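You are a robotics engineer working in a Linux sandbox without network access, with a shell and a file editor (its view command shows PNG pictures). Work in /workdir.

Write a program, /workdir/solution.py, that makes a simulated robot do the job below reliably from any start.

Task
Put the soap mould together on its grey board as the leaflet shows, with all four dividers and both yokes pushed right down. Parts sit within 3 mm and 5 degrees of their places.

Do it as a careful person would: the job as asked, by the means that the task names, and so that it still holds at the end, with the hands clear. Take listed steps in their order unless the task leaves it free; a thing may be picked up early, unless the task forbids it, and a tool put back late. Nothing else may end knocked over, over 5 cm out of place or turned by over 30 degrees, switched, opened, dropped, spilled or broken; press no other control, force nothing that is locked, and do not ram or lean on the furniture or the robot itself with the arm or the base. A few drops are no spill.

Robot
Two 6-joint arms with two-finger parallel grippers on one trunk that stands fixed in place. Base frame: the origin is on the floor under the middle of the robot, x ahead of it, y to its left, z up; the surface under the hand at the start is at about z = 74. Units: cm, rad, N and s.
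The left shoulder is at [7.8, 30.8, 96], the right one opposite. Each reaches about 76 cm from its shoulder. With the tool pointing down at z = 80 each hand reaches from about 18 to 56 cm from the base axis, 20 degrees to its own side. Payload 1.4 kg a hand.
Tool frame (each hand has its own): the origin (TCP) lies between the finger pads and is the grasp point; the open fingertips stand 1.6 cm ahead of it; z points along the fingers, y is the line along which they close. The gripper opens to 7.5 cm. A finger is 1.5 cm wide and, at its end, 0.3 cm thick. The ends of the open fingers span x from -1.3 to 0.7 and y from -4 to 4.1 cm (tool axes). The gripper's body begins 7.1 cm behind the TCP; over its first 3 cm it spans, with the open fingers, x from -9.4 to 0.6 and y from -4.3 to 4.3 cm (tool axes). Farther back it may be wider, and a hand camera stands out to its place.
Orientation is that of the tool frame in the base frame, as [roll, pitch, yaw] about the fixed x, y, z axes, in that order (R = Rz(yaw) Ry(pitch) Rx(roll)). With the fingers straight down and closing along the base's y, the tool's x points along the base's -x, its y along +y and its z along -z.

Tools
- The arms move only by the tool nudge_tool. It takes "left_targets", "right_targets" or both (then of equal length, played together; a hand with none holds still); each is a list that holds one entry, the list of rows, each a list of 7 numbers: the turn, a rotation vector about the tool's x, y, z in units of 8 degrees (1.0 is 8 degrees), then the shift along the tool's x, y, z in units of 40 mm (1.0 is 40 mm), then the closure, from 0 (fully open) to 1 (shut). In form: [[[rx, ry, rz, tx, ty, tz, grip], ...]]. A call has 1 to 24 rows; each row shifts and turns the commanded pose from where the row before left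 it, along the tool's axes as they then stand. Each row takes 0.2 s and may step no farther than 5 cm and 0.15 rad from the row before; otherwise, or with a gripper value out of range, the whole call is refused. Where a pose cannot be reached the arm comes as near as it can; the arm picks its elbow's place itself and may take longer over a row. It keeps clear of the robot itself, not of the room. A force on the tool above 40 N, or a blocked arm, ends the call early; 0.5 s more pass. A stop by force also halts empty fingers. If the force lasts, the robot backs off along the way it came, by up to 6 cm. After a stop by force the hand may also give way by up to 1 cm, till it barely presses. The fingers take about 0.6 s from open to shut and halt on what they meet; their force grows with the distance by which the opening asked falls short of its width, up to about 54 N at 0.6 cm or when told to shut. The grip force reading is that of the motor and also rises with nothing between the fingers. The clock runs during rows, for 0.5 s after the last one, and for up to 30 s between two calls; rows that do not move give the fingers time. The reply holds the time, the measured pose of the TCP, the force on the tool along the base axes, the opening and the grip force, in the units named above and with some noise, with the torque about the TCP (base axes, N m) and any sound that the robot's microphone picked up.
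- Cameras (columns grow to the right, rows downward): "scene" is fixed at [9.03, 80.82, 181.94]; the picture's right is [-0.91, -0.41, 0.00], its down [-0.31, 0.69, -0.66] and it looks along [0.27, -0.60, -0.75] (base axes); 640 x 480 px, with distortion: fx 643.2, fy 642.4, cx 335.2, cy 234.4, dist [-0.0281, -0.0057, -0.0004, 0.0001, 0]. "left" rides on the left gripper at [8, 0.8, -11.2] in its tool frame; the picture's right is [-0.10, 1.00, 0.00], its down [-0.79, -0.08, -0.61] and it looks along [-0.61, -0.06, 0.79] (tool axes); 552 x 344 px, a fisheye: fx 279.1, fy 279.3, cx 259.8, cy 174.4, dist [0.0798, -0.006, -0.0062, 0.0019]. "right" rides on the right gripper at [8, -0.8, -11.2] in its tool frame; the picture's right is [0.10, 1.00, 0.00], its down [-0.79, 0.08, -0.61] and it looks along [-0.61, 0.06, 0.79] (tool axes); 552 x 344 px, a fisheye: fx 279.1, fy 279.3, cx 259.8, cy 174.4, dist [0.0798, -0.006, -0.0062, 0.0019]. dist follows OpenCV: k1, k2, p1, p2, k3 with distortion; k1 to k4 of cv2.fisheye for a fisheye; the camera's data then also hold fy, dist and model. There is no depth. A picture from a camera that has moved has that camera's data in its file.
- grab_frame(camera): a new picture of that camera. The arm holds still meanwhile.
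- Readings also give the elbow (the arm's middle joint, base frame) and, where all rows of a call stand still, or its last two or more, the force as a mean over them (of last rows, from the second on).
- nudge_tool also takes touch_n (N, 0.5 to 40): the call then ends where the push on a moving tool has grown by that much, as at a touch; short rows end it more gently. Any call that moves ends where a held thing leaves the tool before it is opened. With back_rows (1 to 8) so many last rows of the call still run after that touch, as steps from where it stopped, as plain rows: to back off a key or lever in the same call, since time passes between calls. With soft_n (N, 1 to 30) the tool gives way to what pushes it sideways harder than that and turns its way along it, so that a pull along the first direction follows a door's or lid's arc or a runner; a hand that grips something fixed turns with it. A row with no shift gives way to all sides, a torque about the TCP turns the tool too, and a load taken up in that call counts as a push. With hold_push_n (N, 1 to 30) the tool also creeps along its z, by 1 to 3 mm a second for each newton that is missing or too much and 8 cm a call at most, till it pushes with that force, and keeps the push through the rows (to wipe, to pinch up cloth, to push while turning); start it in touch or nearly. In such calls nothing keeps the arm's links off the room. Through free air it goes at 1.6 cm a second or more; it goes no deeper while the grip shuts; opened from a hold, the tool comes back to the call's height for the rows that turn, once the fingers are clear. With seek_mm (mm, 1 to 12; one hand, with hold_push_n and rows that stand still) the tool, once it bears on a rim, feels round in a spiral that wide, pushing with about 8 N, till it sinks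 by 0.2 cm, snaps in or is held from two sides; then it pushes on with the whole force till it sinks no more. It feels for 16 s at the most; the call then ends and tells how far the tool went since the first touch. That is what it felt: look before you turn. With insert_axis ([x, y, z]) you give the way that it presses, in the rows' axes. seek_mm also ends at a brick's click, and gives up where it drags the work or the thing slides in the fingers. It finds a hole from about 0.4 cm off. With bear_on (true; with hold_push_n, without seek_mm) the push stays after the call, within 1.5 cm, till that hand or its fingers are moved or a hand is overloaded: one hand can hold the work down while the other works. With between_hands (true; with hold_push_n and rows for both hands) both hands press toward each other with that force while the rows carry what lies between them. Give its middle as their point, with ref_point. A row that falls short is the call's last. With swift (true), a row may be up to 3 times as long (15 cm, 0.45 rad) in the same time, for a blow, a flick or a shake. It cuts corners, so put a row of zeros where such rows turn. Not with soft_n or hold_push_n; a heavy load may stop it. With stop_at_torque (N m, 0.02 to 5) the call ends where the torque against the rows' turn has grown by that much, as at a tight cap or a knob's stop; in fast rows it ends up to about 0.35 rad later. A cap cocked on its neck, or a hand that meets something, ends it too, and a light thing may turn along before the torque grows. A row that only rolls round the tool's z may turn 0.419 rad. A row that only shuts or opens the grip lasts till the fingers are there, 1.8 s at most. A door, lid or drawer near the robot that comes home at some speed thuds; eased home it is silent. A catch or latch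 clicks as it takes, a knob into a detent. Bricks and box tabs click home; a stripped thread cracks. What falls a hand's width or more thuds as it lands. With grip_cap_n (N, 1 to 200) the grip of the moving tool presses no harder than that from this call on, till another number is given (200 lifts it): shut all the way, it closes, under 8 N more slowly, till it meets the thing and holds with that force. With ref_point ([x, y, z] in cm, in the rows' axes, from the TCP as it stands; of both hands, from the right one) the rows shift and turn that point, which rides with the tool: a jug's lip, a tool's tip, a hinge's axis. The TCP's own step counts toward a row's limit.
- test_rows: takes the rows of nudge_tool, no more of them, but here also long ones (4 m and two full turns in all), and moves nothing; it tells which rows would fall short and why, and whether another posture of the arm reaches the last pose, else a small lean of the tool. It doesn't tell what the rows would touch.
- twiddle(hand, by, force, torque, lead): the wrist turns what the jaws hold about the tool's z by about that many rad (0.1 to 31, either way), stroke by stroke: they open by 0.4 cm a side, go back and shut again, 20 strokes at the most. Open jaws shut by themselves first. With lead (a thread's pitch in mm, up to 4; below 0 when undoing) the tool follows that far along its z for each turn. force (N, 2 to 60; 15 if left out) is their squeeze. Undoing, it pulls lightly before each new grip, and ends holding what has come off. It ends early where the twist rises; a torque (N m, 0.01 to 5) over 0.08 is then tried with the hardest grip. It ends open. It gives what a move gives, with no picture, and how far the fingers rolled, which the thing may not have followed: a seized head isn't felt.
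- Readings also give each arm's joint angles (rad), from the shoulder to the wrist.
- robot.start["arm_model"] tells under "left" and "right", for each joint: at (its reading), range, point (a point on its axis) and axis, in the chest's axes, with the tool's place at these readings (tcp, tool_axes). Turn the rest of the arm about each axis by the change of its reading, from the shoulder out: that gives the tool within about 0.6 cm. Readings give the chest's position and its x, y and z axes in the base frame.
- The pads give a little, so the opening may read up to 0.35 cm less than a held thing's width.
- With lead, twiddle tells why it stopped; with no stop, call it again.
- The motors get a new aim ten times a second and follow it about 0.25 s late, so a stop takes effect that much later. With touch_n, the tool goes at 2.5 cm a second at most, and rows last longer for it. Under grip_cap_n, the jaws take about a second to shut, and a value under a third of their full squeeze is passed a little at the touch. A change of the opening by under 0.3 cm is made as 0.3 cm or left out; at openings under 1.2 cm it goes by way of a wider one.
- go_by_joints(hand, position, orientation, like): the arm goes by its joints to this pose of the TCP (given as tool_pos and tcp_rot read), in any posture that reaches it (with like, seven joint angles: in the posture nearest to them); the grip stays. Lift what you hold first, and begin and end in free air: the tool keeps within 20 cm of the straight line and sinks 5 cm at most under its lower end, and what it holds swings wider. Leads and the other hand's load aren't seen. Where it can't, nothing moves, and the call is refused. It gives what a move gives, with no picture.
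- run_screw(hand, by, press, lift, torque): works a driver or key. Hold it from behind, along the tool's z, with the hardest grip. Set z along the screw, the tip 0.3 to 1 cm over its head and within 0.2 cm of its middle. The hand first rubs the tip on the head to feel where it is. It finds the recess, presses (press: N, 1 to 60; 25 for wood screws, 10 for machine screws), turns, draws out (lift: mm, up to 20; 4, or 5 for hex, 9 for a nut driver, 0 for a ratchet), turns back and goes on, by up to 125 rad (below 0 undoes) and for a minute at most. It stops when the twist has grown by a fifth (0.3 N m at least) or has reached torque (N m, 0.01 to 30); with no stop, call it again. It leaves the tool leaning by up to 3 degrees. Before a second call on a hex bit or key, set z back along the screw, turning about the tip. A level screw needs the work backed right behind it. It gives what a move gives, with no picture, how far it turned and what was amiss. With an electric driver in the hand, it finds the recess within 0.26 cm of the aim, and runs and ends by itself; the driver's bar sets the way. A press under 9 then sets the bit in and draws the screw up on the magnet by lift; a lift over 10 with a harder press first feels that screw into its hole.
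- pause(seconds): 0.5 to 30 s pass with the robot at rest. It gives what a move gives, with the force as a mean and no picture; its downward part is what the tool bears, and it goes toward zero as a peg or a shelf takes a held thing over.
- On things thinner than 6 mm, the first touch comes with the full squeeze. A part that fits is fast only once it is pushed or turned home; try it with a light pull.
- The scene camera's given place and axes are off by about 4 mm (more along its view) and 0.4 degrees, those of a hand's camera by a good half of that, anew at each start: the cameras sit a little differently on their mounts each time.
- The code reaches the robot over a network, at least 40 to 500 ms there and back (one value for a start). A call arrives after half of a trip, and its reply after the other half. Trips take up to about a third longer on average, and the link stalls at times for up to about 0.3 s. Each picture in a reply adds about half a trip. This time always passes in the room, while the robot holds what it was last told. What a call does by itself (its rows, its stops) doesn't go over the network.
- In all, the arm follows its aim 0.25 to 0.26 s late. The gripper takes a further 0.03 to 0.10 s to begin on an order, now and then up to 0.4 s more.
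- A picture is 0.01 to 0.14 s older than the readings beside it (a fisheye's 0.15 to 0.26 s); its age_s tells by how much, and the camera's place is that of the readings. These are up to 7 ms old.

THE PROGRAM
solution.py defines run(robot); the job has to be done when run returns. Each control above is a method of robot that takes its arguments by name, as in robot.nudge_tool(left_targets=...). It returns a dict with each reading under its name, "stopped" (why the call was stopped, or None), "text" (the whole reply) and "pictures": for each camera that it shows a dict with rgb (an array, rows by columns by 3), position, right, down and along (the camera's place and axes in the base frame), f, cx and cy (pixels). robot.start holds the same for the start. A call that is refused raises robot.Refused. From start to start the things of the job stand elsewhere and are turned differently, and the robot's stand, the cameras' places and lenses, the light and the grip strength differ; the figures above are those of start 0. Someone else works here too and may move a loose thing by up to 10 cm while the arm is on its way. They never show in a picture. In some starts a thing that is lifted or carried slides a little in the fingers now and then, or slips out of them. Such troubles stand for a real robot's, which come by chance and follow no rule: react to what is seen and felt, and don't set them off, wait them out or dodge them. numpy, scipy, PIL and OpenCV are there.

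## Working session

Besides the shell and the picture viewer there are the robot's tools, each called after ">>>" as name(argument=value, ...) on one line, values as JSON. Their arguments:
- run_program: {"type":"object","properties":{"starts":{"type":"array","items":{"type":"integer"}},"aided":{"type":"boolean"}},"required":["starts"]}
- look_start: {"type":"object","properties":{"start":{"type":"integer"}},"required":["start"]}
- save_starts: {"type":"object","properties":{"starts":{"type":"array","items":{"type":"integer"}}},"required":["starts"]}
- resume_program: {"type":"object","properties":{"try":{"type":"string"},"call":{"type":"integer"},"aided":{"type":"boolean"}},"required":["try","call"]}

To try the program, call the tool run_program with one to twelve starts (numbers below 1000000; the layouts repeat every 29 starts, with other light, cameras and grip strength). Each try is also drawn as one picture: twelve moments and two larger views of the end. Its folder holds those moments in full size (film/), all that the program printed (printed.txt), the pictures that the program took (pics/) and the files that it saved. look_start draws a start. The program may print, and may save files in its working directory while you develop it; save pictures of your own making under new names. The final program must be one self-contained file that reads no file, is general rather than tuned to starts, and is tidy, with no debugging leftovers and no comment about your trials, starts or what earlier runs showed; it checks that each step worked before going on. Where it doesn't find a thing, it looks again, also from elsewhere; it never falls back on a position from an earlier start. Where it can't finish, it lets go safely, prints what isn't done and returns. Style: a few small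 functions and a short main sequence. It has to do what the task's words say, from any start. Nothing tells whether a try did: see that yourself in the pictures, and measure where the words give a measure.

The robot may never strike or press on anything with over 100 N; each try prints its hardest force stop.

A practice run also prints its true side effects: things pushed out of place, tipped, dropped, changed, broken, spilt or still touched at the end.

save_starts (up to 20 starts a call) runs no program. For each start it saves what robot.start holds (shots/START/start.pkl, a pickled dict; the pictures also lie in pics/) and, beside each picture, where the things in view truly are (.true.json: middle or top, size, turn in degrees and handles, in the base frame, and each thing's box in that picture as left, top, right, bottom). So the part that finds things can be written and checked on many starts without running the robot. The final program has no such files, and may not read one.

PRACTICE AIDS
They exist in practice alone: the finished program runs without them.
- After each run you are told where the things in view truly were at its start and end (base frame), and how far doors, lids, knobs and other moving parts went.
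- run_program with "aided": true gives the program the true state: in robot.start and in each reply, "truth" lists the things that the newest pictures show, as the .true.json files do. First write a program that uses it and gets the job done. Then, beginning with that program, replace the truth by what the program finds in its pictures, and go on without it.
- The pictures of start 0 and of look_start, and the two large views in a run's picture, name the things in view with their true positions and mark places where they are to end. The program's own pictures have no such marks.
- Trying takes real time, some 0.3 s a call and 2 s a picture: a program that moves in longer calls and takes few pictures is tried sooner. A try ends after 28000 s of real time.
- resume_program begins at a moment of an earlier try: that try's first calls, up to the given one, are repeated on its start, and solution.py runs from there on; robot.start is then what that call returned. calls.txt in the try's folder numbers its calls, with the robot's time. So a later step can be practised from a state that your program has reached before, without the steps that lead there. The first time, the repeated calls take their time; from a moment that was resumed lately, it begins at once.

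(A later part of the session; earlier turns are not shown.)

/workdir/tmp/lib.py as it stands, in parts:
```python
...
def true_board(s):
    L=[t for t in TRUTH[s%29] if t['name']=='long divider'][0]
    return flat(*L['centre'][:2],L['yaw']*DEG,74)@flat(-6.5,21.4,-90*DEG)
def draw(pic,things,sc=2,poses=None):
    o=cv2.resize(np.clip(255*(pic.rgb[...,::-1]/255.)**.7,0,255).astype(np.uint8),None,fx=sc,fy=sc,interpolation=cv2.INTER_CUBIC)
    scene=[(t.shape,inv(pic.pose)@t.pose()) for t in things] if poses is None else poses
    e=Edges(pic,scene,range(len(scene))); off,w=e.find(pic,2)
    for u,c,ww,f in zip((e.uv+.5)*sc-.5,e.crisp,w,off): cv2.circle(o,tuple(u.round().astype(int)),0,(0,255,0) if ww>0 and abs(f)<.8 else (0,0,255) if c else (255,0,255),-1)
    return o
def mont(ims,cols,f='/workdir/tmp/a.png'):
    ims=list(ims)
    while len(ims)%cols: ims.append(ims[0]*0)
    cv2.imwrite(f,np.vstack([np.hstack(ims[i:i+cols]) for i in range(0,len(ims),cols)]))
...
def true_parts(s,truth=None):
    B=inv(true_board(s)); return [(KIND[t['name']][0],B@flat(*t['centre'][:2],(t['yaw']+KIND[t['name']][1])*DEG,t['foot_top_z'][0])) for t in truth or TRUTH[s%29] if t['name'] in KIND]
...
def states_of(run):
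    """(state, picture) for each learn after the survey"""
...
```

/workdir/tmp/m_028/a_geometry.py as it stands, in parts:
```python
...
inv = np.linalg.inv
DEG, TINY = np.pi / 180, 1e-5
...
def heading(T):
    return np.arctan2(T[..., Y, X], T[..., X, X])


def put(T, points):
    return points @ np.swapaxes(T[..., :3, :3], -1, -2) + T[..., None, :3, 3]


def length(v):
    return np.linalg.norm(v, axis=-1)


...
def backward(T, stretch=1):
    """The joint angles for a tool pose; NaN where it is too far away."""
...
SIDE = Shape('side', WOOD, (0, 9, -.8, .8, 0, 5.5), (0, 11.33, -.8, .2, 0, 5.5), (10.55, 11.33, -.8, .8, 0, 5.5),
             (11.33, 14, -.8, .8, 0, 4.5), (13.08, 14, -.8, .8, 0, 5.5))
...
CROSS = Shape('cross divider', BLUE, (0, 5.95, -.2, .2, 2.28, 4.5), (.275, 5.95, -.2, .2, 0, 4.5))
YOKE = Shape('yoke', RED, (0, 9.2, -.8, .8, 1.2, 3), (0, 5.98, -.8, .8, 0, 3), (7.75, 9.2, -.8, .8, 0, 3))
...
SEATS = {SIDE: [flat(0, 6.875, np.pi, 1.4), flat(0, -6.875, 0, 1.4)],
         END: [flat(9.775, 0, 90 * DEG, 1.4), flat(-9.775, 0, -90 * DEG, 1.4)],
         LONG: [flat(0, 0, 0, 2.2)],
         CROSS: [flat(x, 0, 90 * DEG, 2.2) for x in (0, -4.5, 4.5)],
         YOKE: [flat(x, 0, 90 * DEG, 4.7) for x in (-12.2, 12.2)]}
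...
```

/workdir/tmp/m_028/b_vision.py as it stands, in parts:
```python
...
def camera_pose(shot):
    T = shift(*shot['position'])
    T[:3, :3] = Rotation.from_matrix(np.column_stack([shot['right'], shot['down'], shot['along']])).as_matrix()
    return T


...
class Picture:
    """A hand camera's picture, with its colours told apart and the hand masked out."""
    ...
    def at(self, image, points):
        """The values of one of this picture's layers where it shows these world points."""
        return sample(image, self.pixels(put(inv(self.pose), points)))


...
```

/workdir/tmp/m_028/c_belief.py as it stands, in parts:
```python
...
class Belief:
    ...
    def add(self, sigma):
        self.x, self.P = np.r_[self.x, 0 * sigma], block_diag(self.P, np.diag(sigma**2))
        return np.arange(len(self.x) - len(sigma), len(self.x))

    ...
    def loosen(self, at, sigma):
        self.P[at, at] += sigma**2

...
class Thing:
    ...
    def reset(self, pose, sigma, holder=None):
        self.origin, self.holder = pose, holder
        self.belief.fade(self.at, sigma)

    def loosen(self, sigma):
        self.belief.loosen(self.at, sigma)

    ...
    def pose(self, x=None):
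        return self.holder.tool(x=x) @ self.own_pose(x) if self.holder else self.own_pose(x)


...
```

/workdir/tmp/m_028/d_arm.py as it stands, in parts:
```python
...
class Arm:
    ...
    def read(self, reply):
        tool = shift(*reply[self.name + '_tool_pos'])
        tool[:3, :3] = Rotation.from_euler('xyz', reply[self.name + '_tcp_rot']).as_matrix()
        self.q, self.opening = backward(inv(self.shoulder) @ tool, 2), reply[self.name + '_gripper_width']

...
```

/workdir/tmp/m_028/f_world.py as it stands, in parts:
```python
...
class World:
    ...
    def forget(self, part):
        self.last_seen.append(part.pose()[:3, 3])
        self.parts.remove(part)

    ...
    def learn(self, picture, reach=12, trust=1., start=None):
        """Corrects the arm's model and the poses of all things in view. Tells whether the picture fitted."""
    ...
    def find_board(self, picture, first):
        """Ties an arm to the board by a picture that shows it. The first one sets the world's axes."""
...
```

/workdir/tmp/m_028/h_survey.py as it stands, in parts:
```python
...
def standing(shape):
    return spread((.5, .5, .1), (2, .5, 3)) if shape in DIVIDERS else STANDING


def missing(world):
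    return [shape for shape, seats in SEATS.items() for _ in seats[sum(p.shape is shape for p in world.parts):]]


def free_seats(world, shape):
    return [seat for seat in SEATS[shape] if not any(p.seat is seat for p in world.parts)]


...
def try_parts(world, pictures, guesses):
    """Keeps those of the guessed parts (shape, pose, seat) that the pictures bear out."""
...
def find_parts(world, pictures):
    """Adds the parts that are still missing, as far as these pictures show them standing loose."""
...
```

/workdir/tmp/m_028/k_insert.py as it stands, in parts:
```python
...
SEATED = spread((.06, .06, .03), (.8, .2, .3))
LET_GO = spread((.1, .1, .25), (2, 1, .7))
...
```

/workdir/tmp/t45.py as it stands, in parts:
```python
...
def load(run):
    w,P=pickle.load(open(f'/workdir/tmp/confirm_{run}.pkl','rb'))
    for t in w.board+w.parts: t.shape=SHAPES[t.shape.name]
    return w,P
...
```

```bash
cd /workdir && cat > tmp/t70.py <<'E'
"""replays an unlogged run's pictures"""
from lib import *
import json
def bare_world(run,logged):
    st,_=pickle.load(open(f'/workdir/runs/{logged}/log.pkl','rb'))
    class R: start=st
    w=World(R); fs=[f for f in sorted(glob.glob(f'/workdir/runs/{run}/pics/*.png')) if '/000_' not in f]
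    def pic(name,opening):
        f=[f for f in fs if f'/{name:03d}_' in f][0]; h=f.split('_')[-1][:-4]; a=[a for a in w.arms if a.name==h][0]
        shot=json.load(open(f[:-4]+'.json')); shot['rgb']=cv2.imread(f)[...,::-1].copy()
        a.q=backward(inv(a.shoulder)@camera_pose(shot)@inv(a.mount),2); a.opening=opening
        return Picture(shot,a)
    return w,pic,[int(f.split('/')[-1][:3]) for f in fs]
if __name__=='__main__':
    note=lambda *a:print(*a)
    import lib; lib.note=note
    w,pic,ns=bare_world('029_start204','030_start204'); print(ns)
    P=[];seen=set()
    for n in ns[:14]:
        p=pic(n,7.5)
        if p.arm.name not in seen: print(w.find_board(p,not seen)); seen.add(p.arm.name)
        else: w.learn(p,20,.01)
        P.append(p)
    for p in P: w.learn(p,6,.03)
    find_parts(w,P)
    for p in w.parts: print(p.shape.name,p.pose()[:3,3],heading(p.pose())/DEG)
    for s,T in true_parts(204): print('true',s.name,T[:3,3],heading(T)/DEG)
    s=max([p for p in w.parts if p.shape is SIDE],key=lambda p:p.pose()[Y,3])
    w.learn(pic(56,3.6),20)
    s.reset(SEATS[SIDE][0],LET_GO); s.seat=SEATS[SIDE][0]
    p=pic(104,3.2); w.learn(p,20); ims=[draw(p,w.board+w.parts,1)]
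    for t in w.parts: print(t.shape.name,t.pose()[:3,3],t.shown,t.match)
    y=min([p for p in w.parts if p.shape is YOKE and p.shown>60],key=lambda p:p.match); w.forget(y)
    Q=[]
    for n in 109,112,116,120,124:
        q=pic(n,3.2 if n>117 else 7.5); w.learn(q,20,.01); Q.append(q)
        if n in (116,124):
            for seat in free_seats(w,YOKE): 
                if YOKE in missing(w): try_parts(w,Q,[(YOKE,seat,seat)])
    mont(ims+[draw(q,w.board+w.parts,1) for q in Q],3)
E
cd tmp && python3 t70.py
```

```text
[2, 7, 10, 14, 18, 21, 25, 29, 34, 38, 41, 45, 48, 52, 56, 62, 66, 71, 79, 86, 93, 98, 104, 109, 112, 116, 120, 124, 129, 134, 139, 146, 151, 156, 161]
False
False
side [47.01 13.18  0.  ] -174.1950568768174
side [60.48 24.92 -0.  ] -173.83572320850968
end [ 36.23 -26.73  -0.  ] -117.94243423100225
cross divider [ 57.98 -39.77   0.58] -179.98769570413376
cross divider [ 57.95 -32.16   0.62] -0.07242531969202408
cross divider [ 57.95 -35.95   0.6 ] 179.95512308938905
yoke [36.38  0.36 -0.  ] 73.67960807046543
yoke [44.11 18.43 -0.  ] 1.0533286113896378
true side [-20.   -4.4   0. ] -84.0
true end [33.6 -9.5  0. ] -96.00000000000001
true yoke [-25.2  -7.3   0. ] 91.0
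true side [-31.9  11.6   0. ] -84.0
true end [ 19.8 -15.2   0. ] -28.0
true yoke [ -7.2 -15.    0. ] 164.0
true long divider [21.4  6.5  0.6] 90.0
true cross divider [25.2  6.5  0.6] 90.0
true cross divider [29.   6.5  0.6] 90.0
true cross divider [32.8  6.5  0.6] 90.0
side [47.01 13.19  0.  ] 0.0 0.0
side [0.   6.88 1.4 ] 0.0 0.0
end [ 36.24 -26.74  -0.  ] 111.0 0.8018018018018018
cross divider [ 57.99 -39.78   0.58] 0.0 0.0
cross divider [ 57.96 -32.16   0.62] 48.0 0.0
cross divider [ 57.96 -35.96   0.6 ] 0.0 0.0
yoke [36.39  0.37 -0.01] 95.0 0.9578947368421052
yoke [44.11 18.44 -0.  ] 0.0 0.0
  guess 12 yoke 0.02 [-12.2   0.    4.7]
  guess 6 yoke 0.02 [-12.2   0.    4.7]
  guess 3 yoke 0.01 [-12.2   0.    4.7]
  guess 12 yoke 0.0 [12.2  0.   4.7]
  guess 6 yoke 0.0 [12.2  0.   4.7]
  guess 3 yoke 0.0 [12.2  0.   4.7]
  guess 12 yoke 0.02 [-12.2   0.    4.7]
  guess 6 yoke 0.02 [-12.2   0.    4.7]
  guess 3 yoke 0.02 [-12.2   0.    4.7]
  guess 12 yoke 0.0 [12.21  0.    4.68]
  guess 6 yoke 0.0 [12.2   0.    4.68]
  guess 3 yoke 0.0 [12.21  0.    4.66]
```

View /workdir/tmp/a.png

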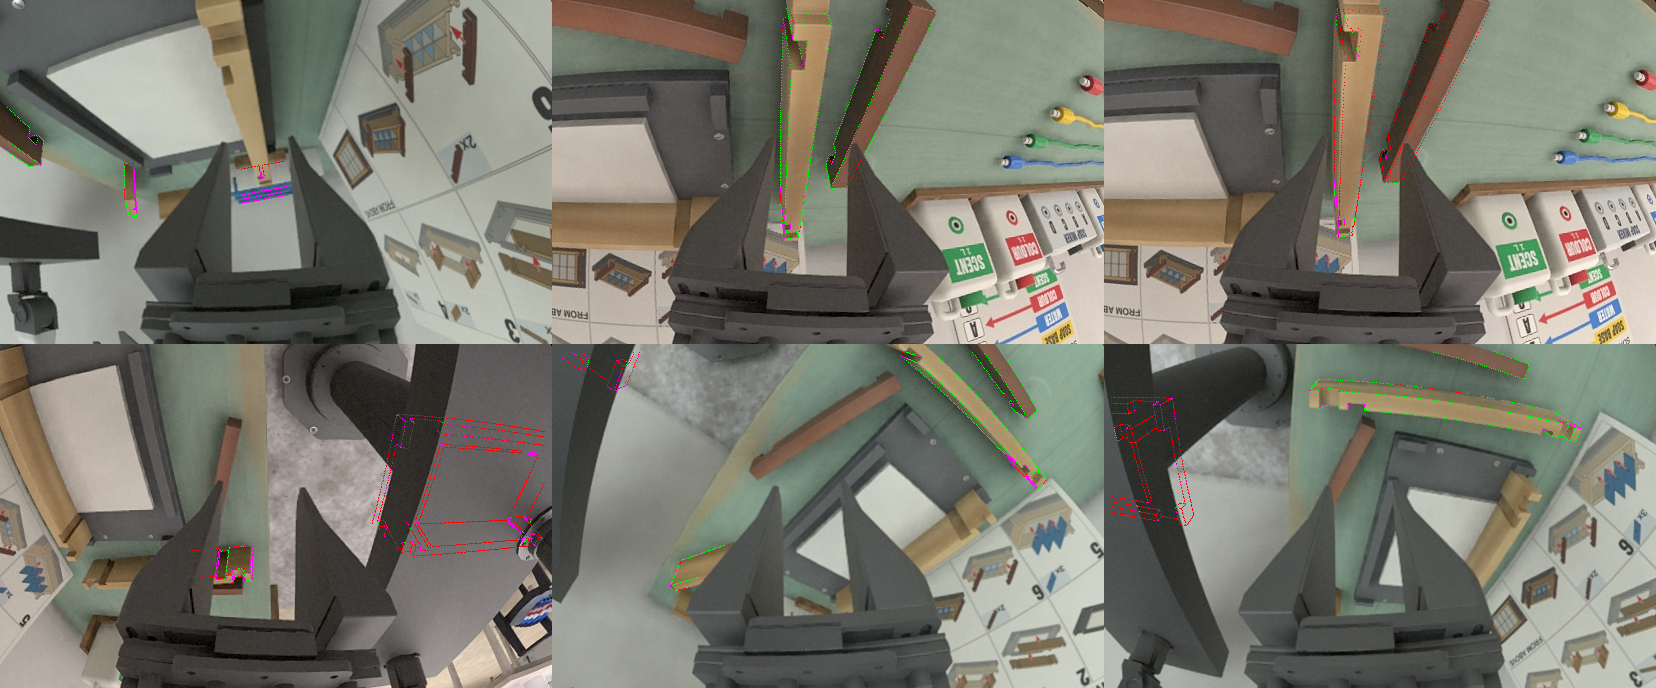

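```bash
cd /workdir/tmp && python3 - <<'E'
s=open('t70.py').read()
s=s.replace("if p.arm.name not in seen: print(w.find_board(p,not seen)); seen.add(p.arm.name)\n        else: w.learn(p,20,.01)\n        P.append(p)",
"if not p.arm.tied:\n            print(w.find_board(p,p.arm.name=='right'))\n            if p.arm.name=='right' or not p.arm.tied: continue\n        else: w.learn(p,20,.01)\n        P.append(p)")
i=s.index("    p=pic(104,3.2)")
s=s[:i]+'''    p=pic(104,3.2); w.learn(p,20); ims=[draw(p,w.board+w.parts,1)]
    sure=[p for p in w.parts if p.shape is SIDE and p.seat is None][0]
    for n in 109,112:
        for part in w.parts: part.loosen(standing(part.shape) / (2 if part is sure else 10) if part.seat is None else SEATED / 2)
        p=pic(n,4); print(n,w.learn(p,20)); ims.append(draw(p,w.board+w.parts,1))
        for t in w.board+w.parts:
            if t.shown: print('  ',t.shape.name,t.pose()[:3,3],t.shown,round(t.match,2))
    y=min([p for p in w.parts if p.shape is YOKE and p.shown>60],key=lambda p:p.match); w.forget(y)
    Q=[]
    for n in 116,120,124:
        q=pic(n,3.2 if n>117 else 4); print(w.learn(q,20,.01)); Q.append(q)
    for seat in free_seats(w,YOKE): 
        if YOKE in missing(w): try_parts(w,Q,[(YOKE,seat,seat)])
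    mont(ims+[draw(q,w.board+w.parts,1) for q in Q],3)
'''
open('t70.py','w').write(s)
E
python3 t70.py
```

```text
[2, 7, 10, 14, 18, 21, 25, 29, 34, 38, 41, 45, 48, 52, 56, 62, 66, 71, 79, 86, 93, 98, 104, 109, 112, 116, 120, 124, 129, 134, 139, 146, 151, 156, 161]
False
True
True
side [-32.1   11.66  -0.  ] -83.71026079343247
side [-20.08  -4.38   0.  ] -84.19164292226779
end [ 19.77 -15.17  -0.  ] -27.973981586906365
end [33.55 -9.46 -0.  ] -96.39402756845531
long divider [21.35  6.51  0.61] 89.98281549303725
cross divider [25.17  6.53  0.6 ] 89.97767944419792
cross divider [28.96  6.53  0.59] 90.02047494818984
cross divider [32.77  6.55  0.58] 90.03867117746458
yoke [ -7.29 -15.    -0.  ] 163.74915851220754
yoke [-25.32  -7.28  -0.  ] 91.05371585206028
true side [-20.   -4.4   0. ] -84.0
true end [33.6 -9.5  0. ] -96.00000000000001
true yoke [-25.2  -7.3   0. ] 91.0
true side [-31.9  11.6   0. ] -84.0
true end [ 19.8 -15.2   0. ] -28.0
true yoke [ -7.2 -15.    0. ] 164.0
true long divider [21.4  6.5  0.6] 90.0
true cross divider [25.2  6.5  0.6] 90.0
true cross divider [29.   6.5  0.6] 90.0
true cross divider [32.8  6.5  0.6] 90.0
109 True
   board [-0. -0.  0.] 180.0 0.53
   plate [ 0.  0. -0.] 209.0 0.84
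   side [-0.03  6.97  1.4 ] 92.0 1.0
   side [-20.09  -4.39   0.  ] 336.0 0.93
   yoke [ -7.29 -15.     0.  ] 100.0 0.92
   yoke [-25.37  -7.29  -0.  ] 196.0 0.95
112 True
   board [-0. -0.  0.] 173.0 0.41
   plate [ 0.  0. -0.] 208.0 0.36
   side [-0.02  6.97  1.39] 93.0 0.99
   side [-19.97  -4.24   0.  ] 322.0 0.93
   yoke [ -7.23 -14.93   0.  ] 77.0 0.95
   yoke [-25.27  -7.27  -0.  ] 185.0 0.86
True
True
True
  guess 12 yoke 0.07 [-12.2   -0.     4.62]
  guess 6 yoke 0.07 [-12.2   -0.     4.57]
  guess 3 yoke 0.06 [-12.2   -0.     4.52]
  guess 12 yoke 0.0 [12.2   0.    4.73]
  guess 6 yoke 0.0 [12.22  0.    4.8 ]
  guess 3 yoke 0.62 [12.24  0.    4.95]
```

View /workdir/tmp/a.png

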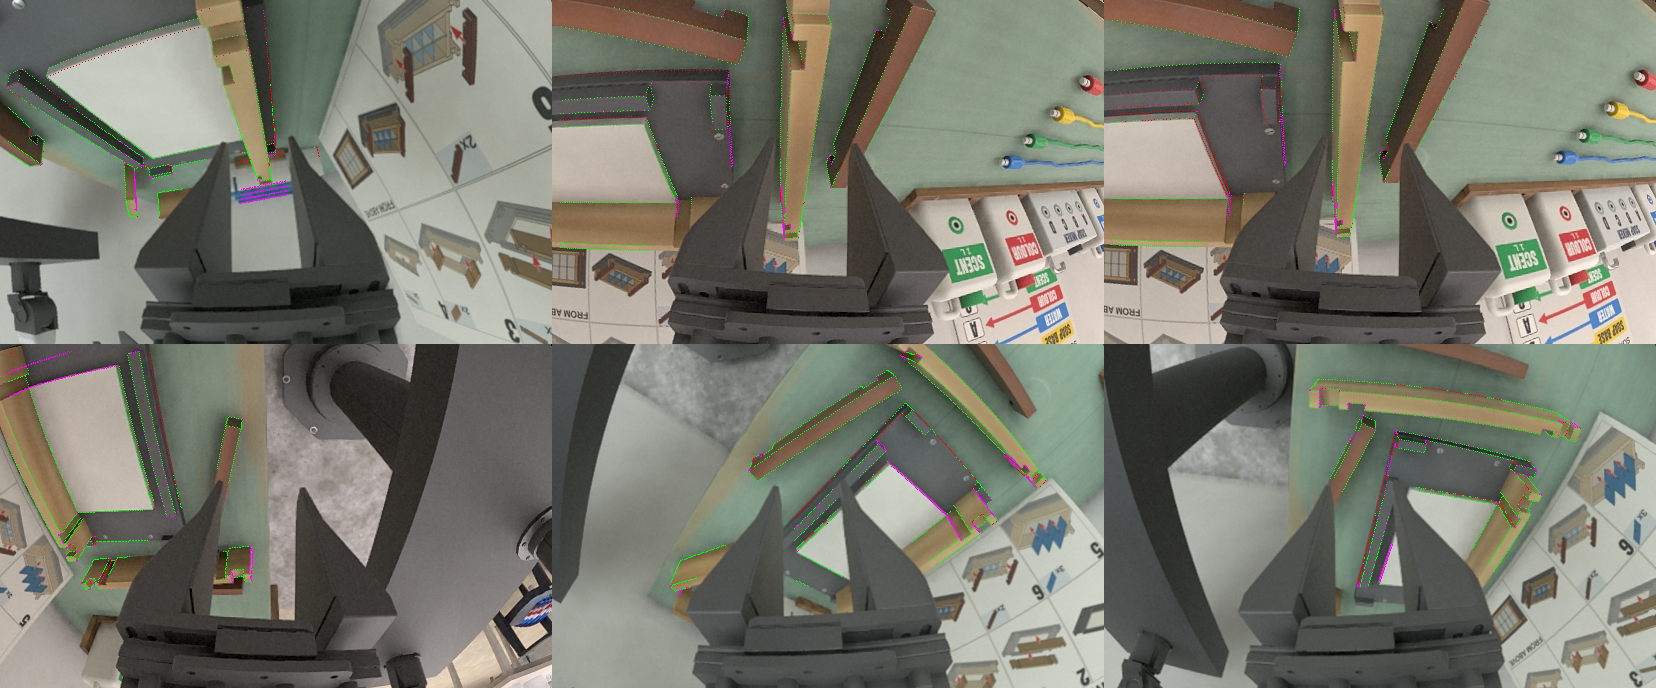

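```bash
cd /workdir/tmp && cat > t71.py <<'E'
from lib import *
import os
rows={}
for d in sorted(glob.glob('/workdir/runs/02[2-8]_*')):
    if not os.path.exists(d+'/states.pkl'): continue
    S=pickle.load(open(d+'/states.pkl','rb'))
    if 'together' not in open(d+'/printed.txt').read(): continue
    last=S[-1]['call']; T=[s for s in S if s['call']==last]
    # the last three learns are the fine pass over the inspection pictures
    T=T[-3:]
    for i,t in enumerate(T[-1]['things'][2:],2):
        due=sum(s['things'][i][2] for s in T); f=sum(s['things'][i][2]*s['things'][i][3] for s in T)
        rows.setdefault(t[0],[]).append((due,f/(due+1),f/(due+20),f/(due+40),d[-12:]))
for k,v in rows.items():
    a=np.array([r[:4] for r in v]); print(k,len(v),'due',np.percentile(a[:,0],[0,1,5,50]),'share',np.percentile(a[:,1],[0,1,5,50]),np.percentile(a[:,2],[0,1,5]),np.percentile(a[:,3],[0,1,5]))
E
python3 t71.py; cat ../runs/02[2-8]_*/notes.txt | grep "guess 3" | awk '{print $4,$5,$6,$7,$8,$9,$10}' | sort | uniq -c | sort -k2,2 -k3,3n | awk '{printf "%s | ", $0}' | tr -s ' ' | head -c 5000
```

```text
side 142 due [312.   331.15 410.05 453.  ] share [0.78 0.8  0.88 0.94] [0.75 0.77 0.84] [0.72 0.74 0.81]
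end 142 due [151.   153.41 157.   192.5 ] share [0.82 0.83 0.88 0.94] [0.78 0.78 0.8 ] [0.7  0.71 0.73]
long divider 71 due [261.  275.  300.5 376. ] share [0.63 0.66 0.79 0.91] [0.61 0.63 0.76] [0.58 0.6  0.72]
cross divider 213 due [141.   148.08 167.   313.  ] share [0.47 0.61 0.69 0.82] [0.44 0.57 0.65] [0.42 0.53 0.62]
yoke 142 due [224.   270.15 312.1  371.5 ] share [0.73 0.74 0.76 0.85] [0.7  0.7  0.72] [0.66 0.66 0.69]
 1 cross divider 0.0 [ 4.5 -0.01 2.13] | 1 cross divider 0.0 [ 4.5 -0.01 2.2 | 1 cross divider 0.0 [-0. -0.01 2.2 ] | 1 cross divider 0.01 [ 4.49 -0.01 2.2 | 1 cross divider 0.01 [-0. -0. 2.2] | 1 cross divider 0.01 [-0. -0.01 2.2 ] | 1 cross divider 0.01 [4.51 0.01 2.15] | 1 cross divider 0.02 [ 4.49 -0.02 2.17] | 1 cross divider 0.02 [-0. 0.01 2.25] | 1 cross divider 0.02 [-0. 0.01 2.26] | 1 cross divider 0.02 [-0.01 -0. 2.27] | 1 cross divider 0.02 [-4.5 0.01 2.25] | 1 cross divider 0.02 [-4.51 0.02 2.23] | 1 cross divider 0.02 [0.01 0.01 2.2 ] | 1 cross divider 0.03 [ 4.48 -0.02 2.2 | 1 cross divider 0.03 [ 4.49 -0. 2.22] | 1 cross divider 0.03 [-4.49 -0.01 2.19] | 1 cross divider 0.03 [-4.5 -0.01 2.2 ] | 1 cross divider 0.03 [4.5 0.01 2.19] | 1 cross divider 0.03 [4.51 0. 2.19] | 1 cross divider 0.04 [-4.47 -0. 2.21] | 1 cross divider 0.04 [4.48 0.07 2.2 ] | 1 cross divider 0.05 [-4.5 -0.06 2.22] | 1 cross divider 0.05 [0.05 0.02 2.27] | 1 cross divider 0.05 [32.07 6.04 0.56] | 1 cross divider 0.06 [ 0.04 -0.01 2.22] | 1 cross divider 0.06 [-4.51 -0.04 2.2 ] | 1 cross divider 0.07 [-0.02 0.07 2.2 ] | 1 cross divider 0.07 [-4.49 -0. 2.16] | 1 cross divider 0.07 [-4.5 -0.01 2.2 ] | 1 cross divider 0.07 [0.05 0.02 2.14] | 1 cross divider 0.08 [ 4.56 -0.05 1.96] | 1 cross divider 0.09 [-4.49 0.02 2.2 ] | 1 cross divider 0.09 [-4.51 0.06 2.2 ] | 1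 cross divider 0.09 [30.67 5.43 0.6 ] | 1 cross divider 0.11 [ 4.49 -0. 2.11] | 1 cross divider 0.11 [ 4.49 -0. 2.23] | 1 cross divider 0.12 [ 4.47 -0.09 2.04] | 1 cross divider 0.12 [ 4.48 -0.04 2.07] | 1 cross divider 0.12 [28.22 6.11 0.57] | 1 cross divider 0.12 [28.36 6.08 0.66] | 1 cross divider 0.12 [28.58 6.12 0.6 ] | 1 cross divider 0.13 [ 4.45 -0.07 1.92] | 1 cross divider 0.13 [28.13 6.11 0.59] | 1 cross divider 0.14 [ 4.45 -0.06 1.94] | 1 cross divider 0.14 [34.72 6.21 0.61] | 1 cross divider 0.16 [-4.5 0.01 2.2 ] | 1 cross divider 0.17 [34.81 6.29 0.6 ] | 1 cross divider 0.19 [34.81 6.26 0.6 ] | 1 cross divider 0.22 [4.49 0.01 2.32] | 1 cross divider 0.26 [ 4.53 -0.01 1.98] | 1 cross divider 0.28 [ 4.52 -0.01 2.07] | 1 cross divider 0.49 [33.33 6.71 0.6 ] | 1 cross divider 0.57 [32.3 6.54 0.57] | 1 cross divider 0.58 [32.24 6.48 0.56] | 1 cross divider 0.6 [28.73 6.86 0.57] | 1 cross divider 0.62 [28.45 6.48 0.58] | 1 cross divider 0.62 [28.49 6.55 0.61] | 1 cross divider 0.62 [28.56 6.6 0.64] | 1 cross divider 0.64 [29.41 6.45 0.62] | 1 cross divider 0.66 [29.41 6.45 0.61] | 1 cross divider 0.8 [25.16 6.54 0.62] | 1 cross divider 0.91 [32.85 6.47 0.57] | 2 cross divider 0.09 [ 4.5 -0. 2.22] | 4 cross divider 0.0 [-4.5 0. 2.2] | 4 cross divider 0.02 [-4.5 -0.01 2.2 ] | 3 end 0.0 [-9.78 0. 1.4 ] | 1 end 0.04 [ 9.77 -0. 1.43] | 1 end 0.05 [ 9.77 -0. 1.44] | 1 end 0.05 [-9.78 0. 1.29] | 1 end 0.05 [-9.79 0.01 1.35] | 1 end 0.07 [ 9.77 -0. 1.45] | 1 end 0.07 [-9.78 0.01 1.41] | 1 end 0.08 [9.8 0. 1.4] | 1 end 0.12 [9.81 0.01 1.22] | 1 end 0.12 [9.82 0.02 1.32] | 1 end 0.13 [9.81 0.01 1.28] | 1 end 0.17 [-9.77 -0. 1.38] | 1 end 0.9 [ 33.36 -14.82 0.01] | 1 side 0.03 [ 0. -6.94 1.39] | 1 side 0.11 [0.02 6.88 1.51] | 1 side 0.15 [-0.01 -6.91 1.54] | 1 side 0.15 [-0.01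 6.87 1.22] | 1 side 0.15 [-0.02 -6.87 1.42] | 1 side 0.81 [-0.06 6.92 1.39] | 1 side 0.89 [-17.27 -4.24 0. ] | 1 side 0.93 [-19.69 -1.22 -0. ] | 1 side 0.93 [-35.08 1.9 0.01] | 3 yoke 0.0 [12.2 0. 4.7] | 1 yoke 0.01 [-12.21 -0. 4.65] | 1 yoke 0.01 [-12.21 0.02 4.68] | 1 yoke 0.02 [-12.21 0. 4.73] | 1 yoke 0.02 [-12.22 0.02 4.67] | 1 yoke 0.03 [-12.2 0.01 4.73] | 1 yoke 0.03 [12.2 -0. 4.72] | 1 yoke 0.04 [12.2 -0. 4.67] | 1 yoke 0.04 [12.2 -0. 4.71] | 1 yoke 0.05 [12.14 0.04 4.67] | 1 yoke 0.05 [12.2 -0. 4.7] | 1 yoke 0.06 [-12.17 -0.01 5.11] | 1 yoke 0.06 [-12.18 -0.04 4.75] | 1 yoke 0.06 [12.17 -0. 4.63] | 1 yoke 0.06 [12.22 0.05 4.74] | 1 yoke 0.07 [-12.26 0. 4.47] | 1 yoke 0.07 [12.18 0. 4.64] | 1 yoke 0.08 [12.21 -0.02 4.51] | 1 yoke 0.09 [-12.21 -0.02 4.58] | 1 yoke 0.09 [12.16 0.08 4.76] | 1 yoke 0.1 [-12.26 -0.01 4.78] | 1 yoke 0.1 [12.24 0.08 4.72] | 1 yoke 0.11 [-12.21 0.02 4.79] | 1 yoke 0.12 [12.2 0. 4.83] | 1 yoke 0.16 [12.2 -0. 4.75] | 1 yoke 0.26 [12.21 0.01 4.85] | 1 yoke 0.85 [-12.16 0.14 4.71] | 1 yoke 0.87 [ 4.66 -18.14 -0. ] | 1 yoke 0.88 [ -4.31 -17.36 -0. ] | 1 yoke 0.91 [ -6.15 -16.9 -0. ] | 1 yoke 0.94 [ -1.29 -14.2 -0.01] | 1 yoke 0.95 [ 0.87 -17.6 -0. ] | 1 yoke 0.95 [-34.97 -8. 0. ] | 1 yoke 0.96 [ 1.29 -12.46 -0. ] | 1 yoke 0.96 [-34.63 12.5 -0.01] | 1 yoke 0.98 [ 1.18 -15.97 -0.01] | 1 yoke 0.98 [-41.34 -6.2 -0.01] | 1 yoke 0.99 [ -3.33 -13.54 0. ] | 1 yoke 0.99 [ -4.52 -15.38 -0. ] | 1 yoke 0.99 [-22.49 -3.05 -0.01] | 1 yoke 0.99 [-25.75 -5.77 0. ] | 1 yoke 0.99 [-28.92 -7.44 0. ] | 1 yoke 0.99 [-29.95 -9.73 0.01] | 1 yoke 0.99 [-34.13 -13.11 -0. ] | 
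```

```bash
cd /workdir && awk -F'[][]' '$2>=268 && $2<=345' runs/028_start182/notes.txt | grep -v "miss" | cut -c1-130; echo; awk -F'[][]' '$2>=318 && $2<=385' runs/028_start197/notes.txt | grep -v "miss" | cut -c1-130; cat tmp/t67.py
```

```text
[268]   down [ 0.27 -0.04 -0.01  0.17  0.38 -0.03]
[272]   load 17.0 0.88 open 0.32 [ 0.    0.   -0.   -0.09  0.07  0.04] 0.34
[275]   load 17.0 0.88 open 0.32 [ 0.01  0.   -0.   -0.11  0.1   0.04] 0.3
[275]   SLID [ 0.21 -0.    0.55 -0.    1.85 -0.01] 1 20.0 1.0
[275]   TILT -8.3 0.131
[278]   load 17.0 1.0 open 0.32 [ 0.08 -0.    0.5  -0.01  7.17 -0.03] 0.04
[278]   TILT -0.2 0.144
[284]   load 17.0 1.0 open 0.32 [ 0.06 -0.    0.53 -0.01  7.35 -0.05] 0.01
[284]   TILT 0.1 0.156
[284]     SEEN [-0.63 -0.77 -0.5  50.7  50.16]
[290]   load 17.0 0.88 open 0.29 [ 0.05 -0.    0.56  0.    7.45 -0.07] 0.21
[293]   load 17.0 0.88 open 0.29 [ 0.05 -0.01  0.57  0.    7.49 -0.08] 0.13
[293]   TILT -1.9 0.121
[293]     SEEN [-2.62 -1.59 -1.2  64.37 58.16]
[299]   load 17.0 1.0 open 0.29 [ 0.02 -0.01  0.71  0.01 10.38 -0.11] 0.01
[299]   TILT -0.2 0.113
[299]     SEEN [ 1.05 -0.4   0.04 54.97 55.14]
[300]   sink 4.05 [-0.27  0.45  0.76 45.44 45.9 ]
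[302]   load 15.0 1.0 open 0.29 [-0.   -0.01  0.74  0.01 10.57 -0.11] 0.04
[302]   TILT 0.1 0.131
[302]   DIP 4.7 [ 0.49  0.06  0.23 45.22 45.52] 0 0
[309]   load 17.0 1.0 open 0.29 [-0.01 -0.01  0.77  0.01 10.73 -0.11] 0.0
[309]   TILT 0.1 0.123
[309]     SEEN [ 0.17  1.29  1.73 51.99 51.45]
[315]   load 17.0 1.0 open 0.29 [-0.01 -0.01  0.78  0.02 10.73 -0.11] 0.0
[315]   TILT 0.1 0.111
[315]     SEEN [-0.39 -1.03 -0.89 50.61 50.62]
[318]   load 17.0 1.0 open 0.29 [-0.02 -0.01  0.8   0.02 10.81 -0.11] 0.0
[318]   TILT 0.1 0.115
[318]     SEEN [ 0.44  0.12 -0.35 51.81 51.95]
[319]   sink 4.05 [-0.57  0.61  1.02 44.64 45.22]
[320]   sink 3.4 [ 2.2   0.5   0.14 44.36 45.31]
[322]   load 15.0 1.0 open 0.29 [-0.03 -0.01  0.83  0.03 10.82 -0.11] 0.01
[322]   TILT -0.2 0.115
[322]   DIP 4.7 [ 1.87  1.1   0.91 44.58 45.39] 0 0
[326]   load 17.0 1.0 open 0.29 [-0.04 -0.01  0.85  0.03 11.07 -0.11] 0.0
[326]   TILT 0.4 0.09
[326]     SEEN [ 0.52 -0.92 -1.1  51.07 51.12]
[331]   load 17.0 1.0 open 0.29 [-0.05 -0.01  0.88  0.03 11.   -0.11] 0.0
[331]   TILT 0.1 0.107
[331]     SEEN [-0.32 -0.   -0.31 50.27 50.44]
[332]   sink 4.05 [ 1.69  0.34  0.02 43.82 44.33]
[333]   sink 3.4 [ 2.05  2.16  2.31 43.52 44.24]
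[335]   load 15.0 1.0 open 0.29 [-0.06 -0.01  0.9   0.03 11.04 -0.1 ] 0.02
[335]   TILT 0.1 0.112
[335]   DIP 4.7 [ 2.69  2.1   2.37 43.88 44.94] 0 0
[342]   load 17.0 1.0 open 0.29 [-0.07 -0.01  0.92  0.03 11.12 -0.1 ] 0.0
[342]   TILT -0.2 0.117
[342]     SEEN [-0.74  0.28 -0.24 52.99 52.33]
[343]   sink 4.05 [ 0.45  0.2   0.44 43.83 43.95]
[344]   sink 3.4 [ 1.75  1.84  1.61 43.38 44.14]

[321]   load 23.0 0.87 open 0.31 [ 0.22  0.01  0.02 -0.17  0.86  0.15] 0.0
[321]     SEEN [-1.27  0.44  0.42 51.72 51.16]
[327]   load 24.0 0.83 open 0.31 [ 0.21  0.01  0.02 -0.22  0.93  0.16] 0.02
[327]     SEEN [-0.06  0.72  0.2  52.24 51.77]
[328]   sink 4.05 [ 0.1  -0.16  0.34 41.41 41.15]
[329]   sink 3.4 [-0.18  0.82  1.11 40.97 40.86]
[331]   load 19.0 0.84 open 0.31 [ 0.21  0.    0.02 -0.25  1.08  0.19] 0.0
[331]   DIP 4.7 [ 0.48  0.45  0.3  41.41 41.15] 0 0
[336]   load 24.0 0.83 open 0.31 [ 0.2   0.    0.03 -0.3   1.21  0.2 ] 0.0
[336]     SEEN [-0.07  0.03 -0.11 50.93 50.61]
[337]   sink 4.05 [ 0.18 -0.41 -0.11 41.93 42.09]
[338]   sink 3.4 [ 0.25 -0.02  0.08 41.47 41.38]
[340]   load 19.0 0.84 open 0.31 [ 0.2   0.    0.03 -0.32  1.36  0.21] 0.0
[340]   DIP 4.7 [ 0.47  0.08  0.18 41.58 41.36] 0 0
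[345]   load 24.0 0.83 open 0.31 [ 0.2   0.    0.03 -0.35  1.52  0.23] 0.0
[345]     SEEN [-0.74  0.21  0.52 51.77 51.02]
[350]   load 24.0 0.88 open 0.31 [ 0.19  0.    0.03 -0.38  1.75  0.25] 0.0
[350]     SEEN [-0.83 -0.16  0.1  50.57 49.74]
[356]   load 24.0 0.88 open 0.31 [ 0.19  0.    0.03 -0.42  1.9   0.26] 0.0
[356]     SEEN [-0.29 -0.02  0.63 50.78 49.63]
[357]   sink 4.05 [-0.64  0.7   0.77 42.06 42.29]
[358]   sink 3.4 [ 0.5  -0.57 -0.2  41.43 41.24]
[360]   load 19.0 0.84 open 0.31 [ 0.18  0.    0.04 -0.43  2.06  0.28] 0.0
[360]   DIP 4.7 [ 0.11  0.13  0.67 41.81 41.36] 0 0
[364]   load 24.0 0.83 open 0.31 [ 0.17  0.    0.04 -0.45  2.14  0.28] 0.03
[364]     SEEN [ 0.07 -0.89 -1.38 51.06 51.18]
[370]   load 24.0 0.79 open 0.31 [ 0.16  0.    0.04 -0.48  2.31  0.29] 0.0
[370]     SEEN [-0.28 -0.22 -0.33 51.42 50.82]
[371]   sink 4.05 [ 0.16 -0.12 -0.03 41.94 41.72]
[372]   sink 3.4 [ 0.77  0.09  0.01 41.42 41.18]
[374]   load 19.0 0.84 open 0.31 [ 0.16  0.    0.04 -0.5   2.47  0.28] 0.0
[374]   DIP 4.7 [ 0.91  0.55  0.39 41.71 41.19] 0 0.05
[379]   load 23.0 0.87 open 0.31 [ 0.15  0.    0.05 -0.52  2.62  0.29] 0.01
[379]     SEEN [ 0.15  0.79  0.28 51.41 51.23]
[383]   load 22.0 0.86 open 0.31 [ 0.15  0.    0.05 -0.53  2.82  0.3 ] 0.0
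[383]     SEEN [-0.79  0.09  0.19 51.12 49.89]
[384]   sink 4.05 [-0.14  1.19  0.96 41.8  41.56]
[385]   sink 3.4 [ 1.62  0.27 -0.15 41.24 41.21]
exec(open('/workdir/tmp/lib.py').read())
out=[]
for a in sys.argv[1:]:
    run,c=a.split(':'); c=int(c)
    s,pic=[(s,p) for s,p in states_of(run) if s['call']==c][-1]
    t=[t for t in s['things'] if t[4]][0]; sh=SHAPES[t[0]]; B=inv(true_board(int(run.split('start')[1])))
    mid=put(t[1],np.array([[0,0,sh.height/2]]))[0]; z=put(t[1],np.array(list(product(*sh.bounds))))[:,2]
    u=min([u for u in s['truth'] if t[0] in u['name']],key=lambda u:length(put(B,np.array([u['centre']]))[0]-mid))
    print(a,t[0],int(t[2]),round(t[3],2),'true-est',put(B,np.array([u['centre']]))[0]-mid,'span',np.diff(u['foot_top_z']),np.ptp(z).round(2))
    o=draw(pic(),None,3,s['scene'])[:800,560:1060].copy(); cv2.putText(o,a,(5,25),0,.8,(255,255,255),2); out.append(o)
mont(out,3)
```

```bash
cd /workdir/tmp && python3 t67.py 028_start182:272 028_start182:318 028_start182:342 028_start197:327 028_start197:331 028_start197:383; grep -n "TILT" ../runs/028_start197/notes.txt | awk -F'[][]' '$2>=295 && $2<=445' | head -8; awk -F'[][]' '$2>=296 && $2<=322' ../runs/028_start197/notes.txt | grep -v miss | cut -c1-120
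```

```text
028_start182:272 cross divider 17 0.88 true-est [ 0.1  -0.18 -0.93] span [6.2] 4.62
028_start182:318 cross divider 17 1.0 true-est [ 0.13 -0.28  0.26] span [4.7] 4.51
028_start182:342 cross divider 17 1.0 true-est [ 0.1  -0.33  0.38] span [4.7] 4.55
028_start197:327 cross divider 24 0.83 true-est [ 0.05 -0.06 -1.55] span [8.5] 4.55
028_start197:331 cross divider 19 0.84 true-est [ 0.05 -0.1  -1.58] span [8.5] 4.53
028_start197:383 cross divider 22 0.86 true-est [ 0.01 -0.13 -1.4 ] span [8.2] 4.62
342:[429]   TILT -18.4 0.037
349:[437]   TILT -10.9 0.15
355:[442]   TILT 0.1 0.192
[298]   LEFT side 338.0 0.96 [ 0.68  0.31  0.5   0.8   0.06 -0.  ]
[298]   LEFT side 208.0 0.85 [ 0.18 -0.29  0.33 -0.49 -0.07 -0.03]
[298]   LEFT end 115.0 0.99 [-0.1  -0.72  0.24 -0.3   0.03  0.04]
[298]   LEFT end 112.0 0.89 [0.94 1.11 0.02 1.98 0.24 0.19]
[298]   LEFT long divider 191.0 0.83 [-1.09 -0.59  0.53  0.37  0.1   0.41]
[298]   LEFT cross divider 97.0 0.88 [-0.03  1.23 -0.04 -0.84 -0.14  0.3 ]
[298] MOVE cross divider R2.4/10 c1
[301]   seen 99.0 0.99 [ 0.    0.02 -0.   -0.44 -0.05 -0.03]
[302]   down [ 0.27  0.22  0.06 -0.16  0.5  -0.24]
[306]   load 25.0 0.92 open 0.31 [0.2  0.01 0.02 0.06 0.4  0.15] 0.03
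[309]   load 26.0 0.77 open 0.31 [ 0.21  0.01  0.02 -0.06  0.59  0.15] 0.01
[315]   load 23.0 0.78 open 0.31 [ 0.21  0.01  0.02 -0.11  0.67  0.15] 0.01
[315]     SEEN [-1.36  0.24  0.32 50.88 50.34]
[321]   load 23.0 0.87 open 0.31 [ 0.22  0.01  0.02 -0.17  0.86  0.15] 0.0
[321]     SEEN [-1.27  0.44  0.42 51.72 51.16]
```

View /workdir/tmp/a.png

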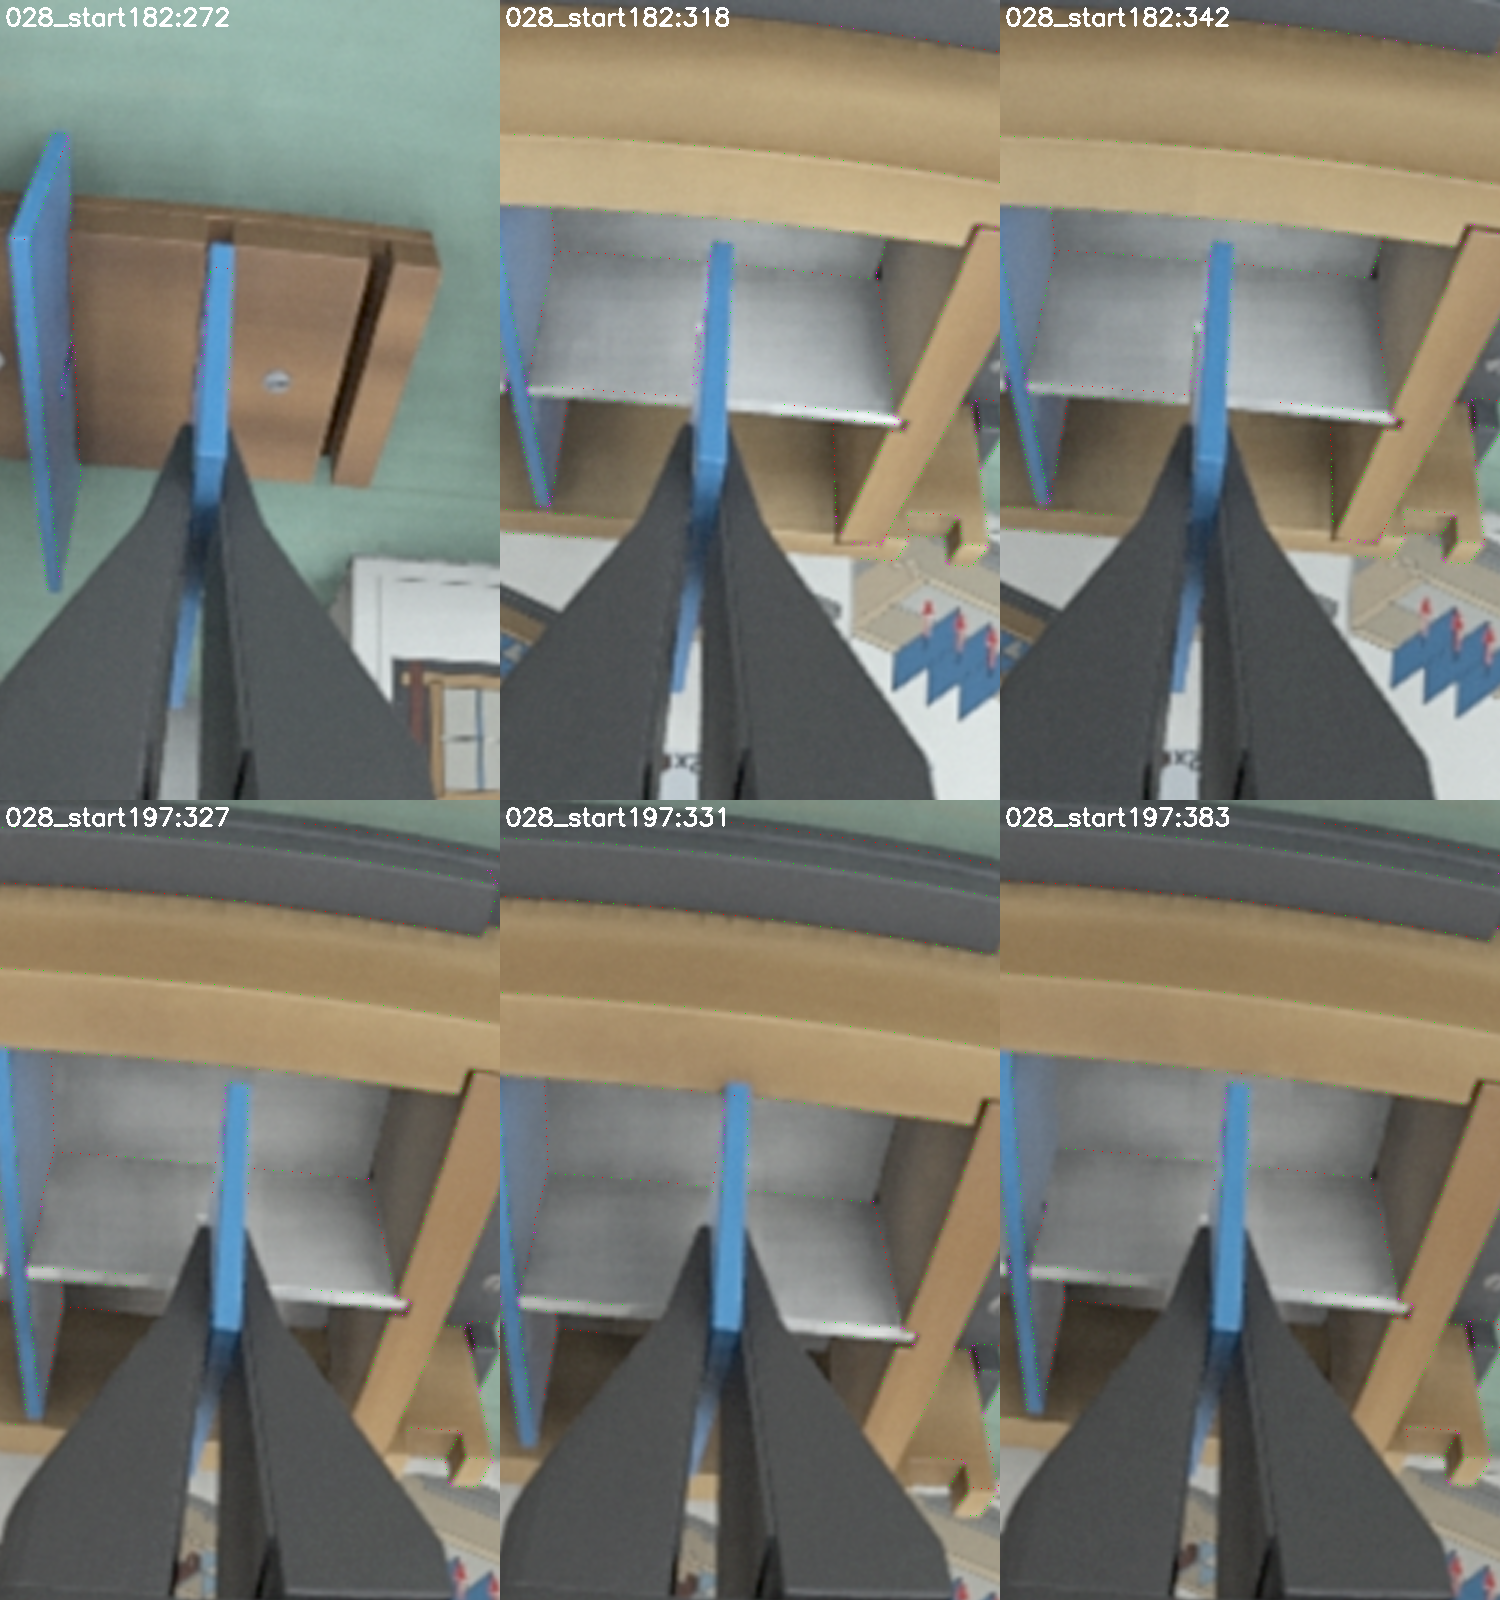

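```bash
cd /workdir/tmp && cat > t72.py <<'E'
from lib import *
import os
from scipy.optimize import brentq
rows=[]
for d in sorted(glob.glob('/workdir/runs/02[2-8]_*'))+sorted(glob.glob('/workdir/runs/030_*')):
    run=d.split('/')[-1]
    if not os.path.exists(d+'/states.pkl'): continue
    seen=set(); B=inv(true_board(int(run.split('start')[1])))
    for s,pic in states_of(run):
        h=[t for t in s['things'] if t[4] and t[0]=='cross divider']
        if not h or s['call'] in seen or not s['truth']: continue
        seen.add(s['call']); T=h[0][1]; p=pic()
        mid=put(T,np.array([[0,0,2.25]]))[0]
        us=[u for u in s['truth'] if 'cross' in u['name']]
        if not us: continue
        u=min(us,key=lambda u:length(put(B,np.array([u['centre']]))[0]-mid))
        sign=np.sign((inv(T)@p.pose)[X,3])
        zs=np.arange(-1.5,3,.015)
        strip=np.array([sign*CROSS.half_length,0,CROSS.height+.03])+np.array([[(0,y,z) for y in (-.1,0,.1)] for z in zs])
        rgb=p.at(p.rgb,put(T,strip)).mean(1)
        rows.append((run,s['call'],float(np.diff(u['foot_top_z'])[0]),np.ptp(put(T,np.array(list(product(*CROSS.bounds))))[:,2]),put(B,np.array([u['centre']]))[0]-mid,rgb))
pickle.dump(rows,open('cross_rows.pkl','wb')); print(len(rows))
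E
time python3 t72.py
```

```text
2510
real	3m51.767s
user	3m28.978s
sys	0m4.381s
```

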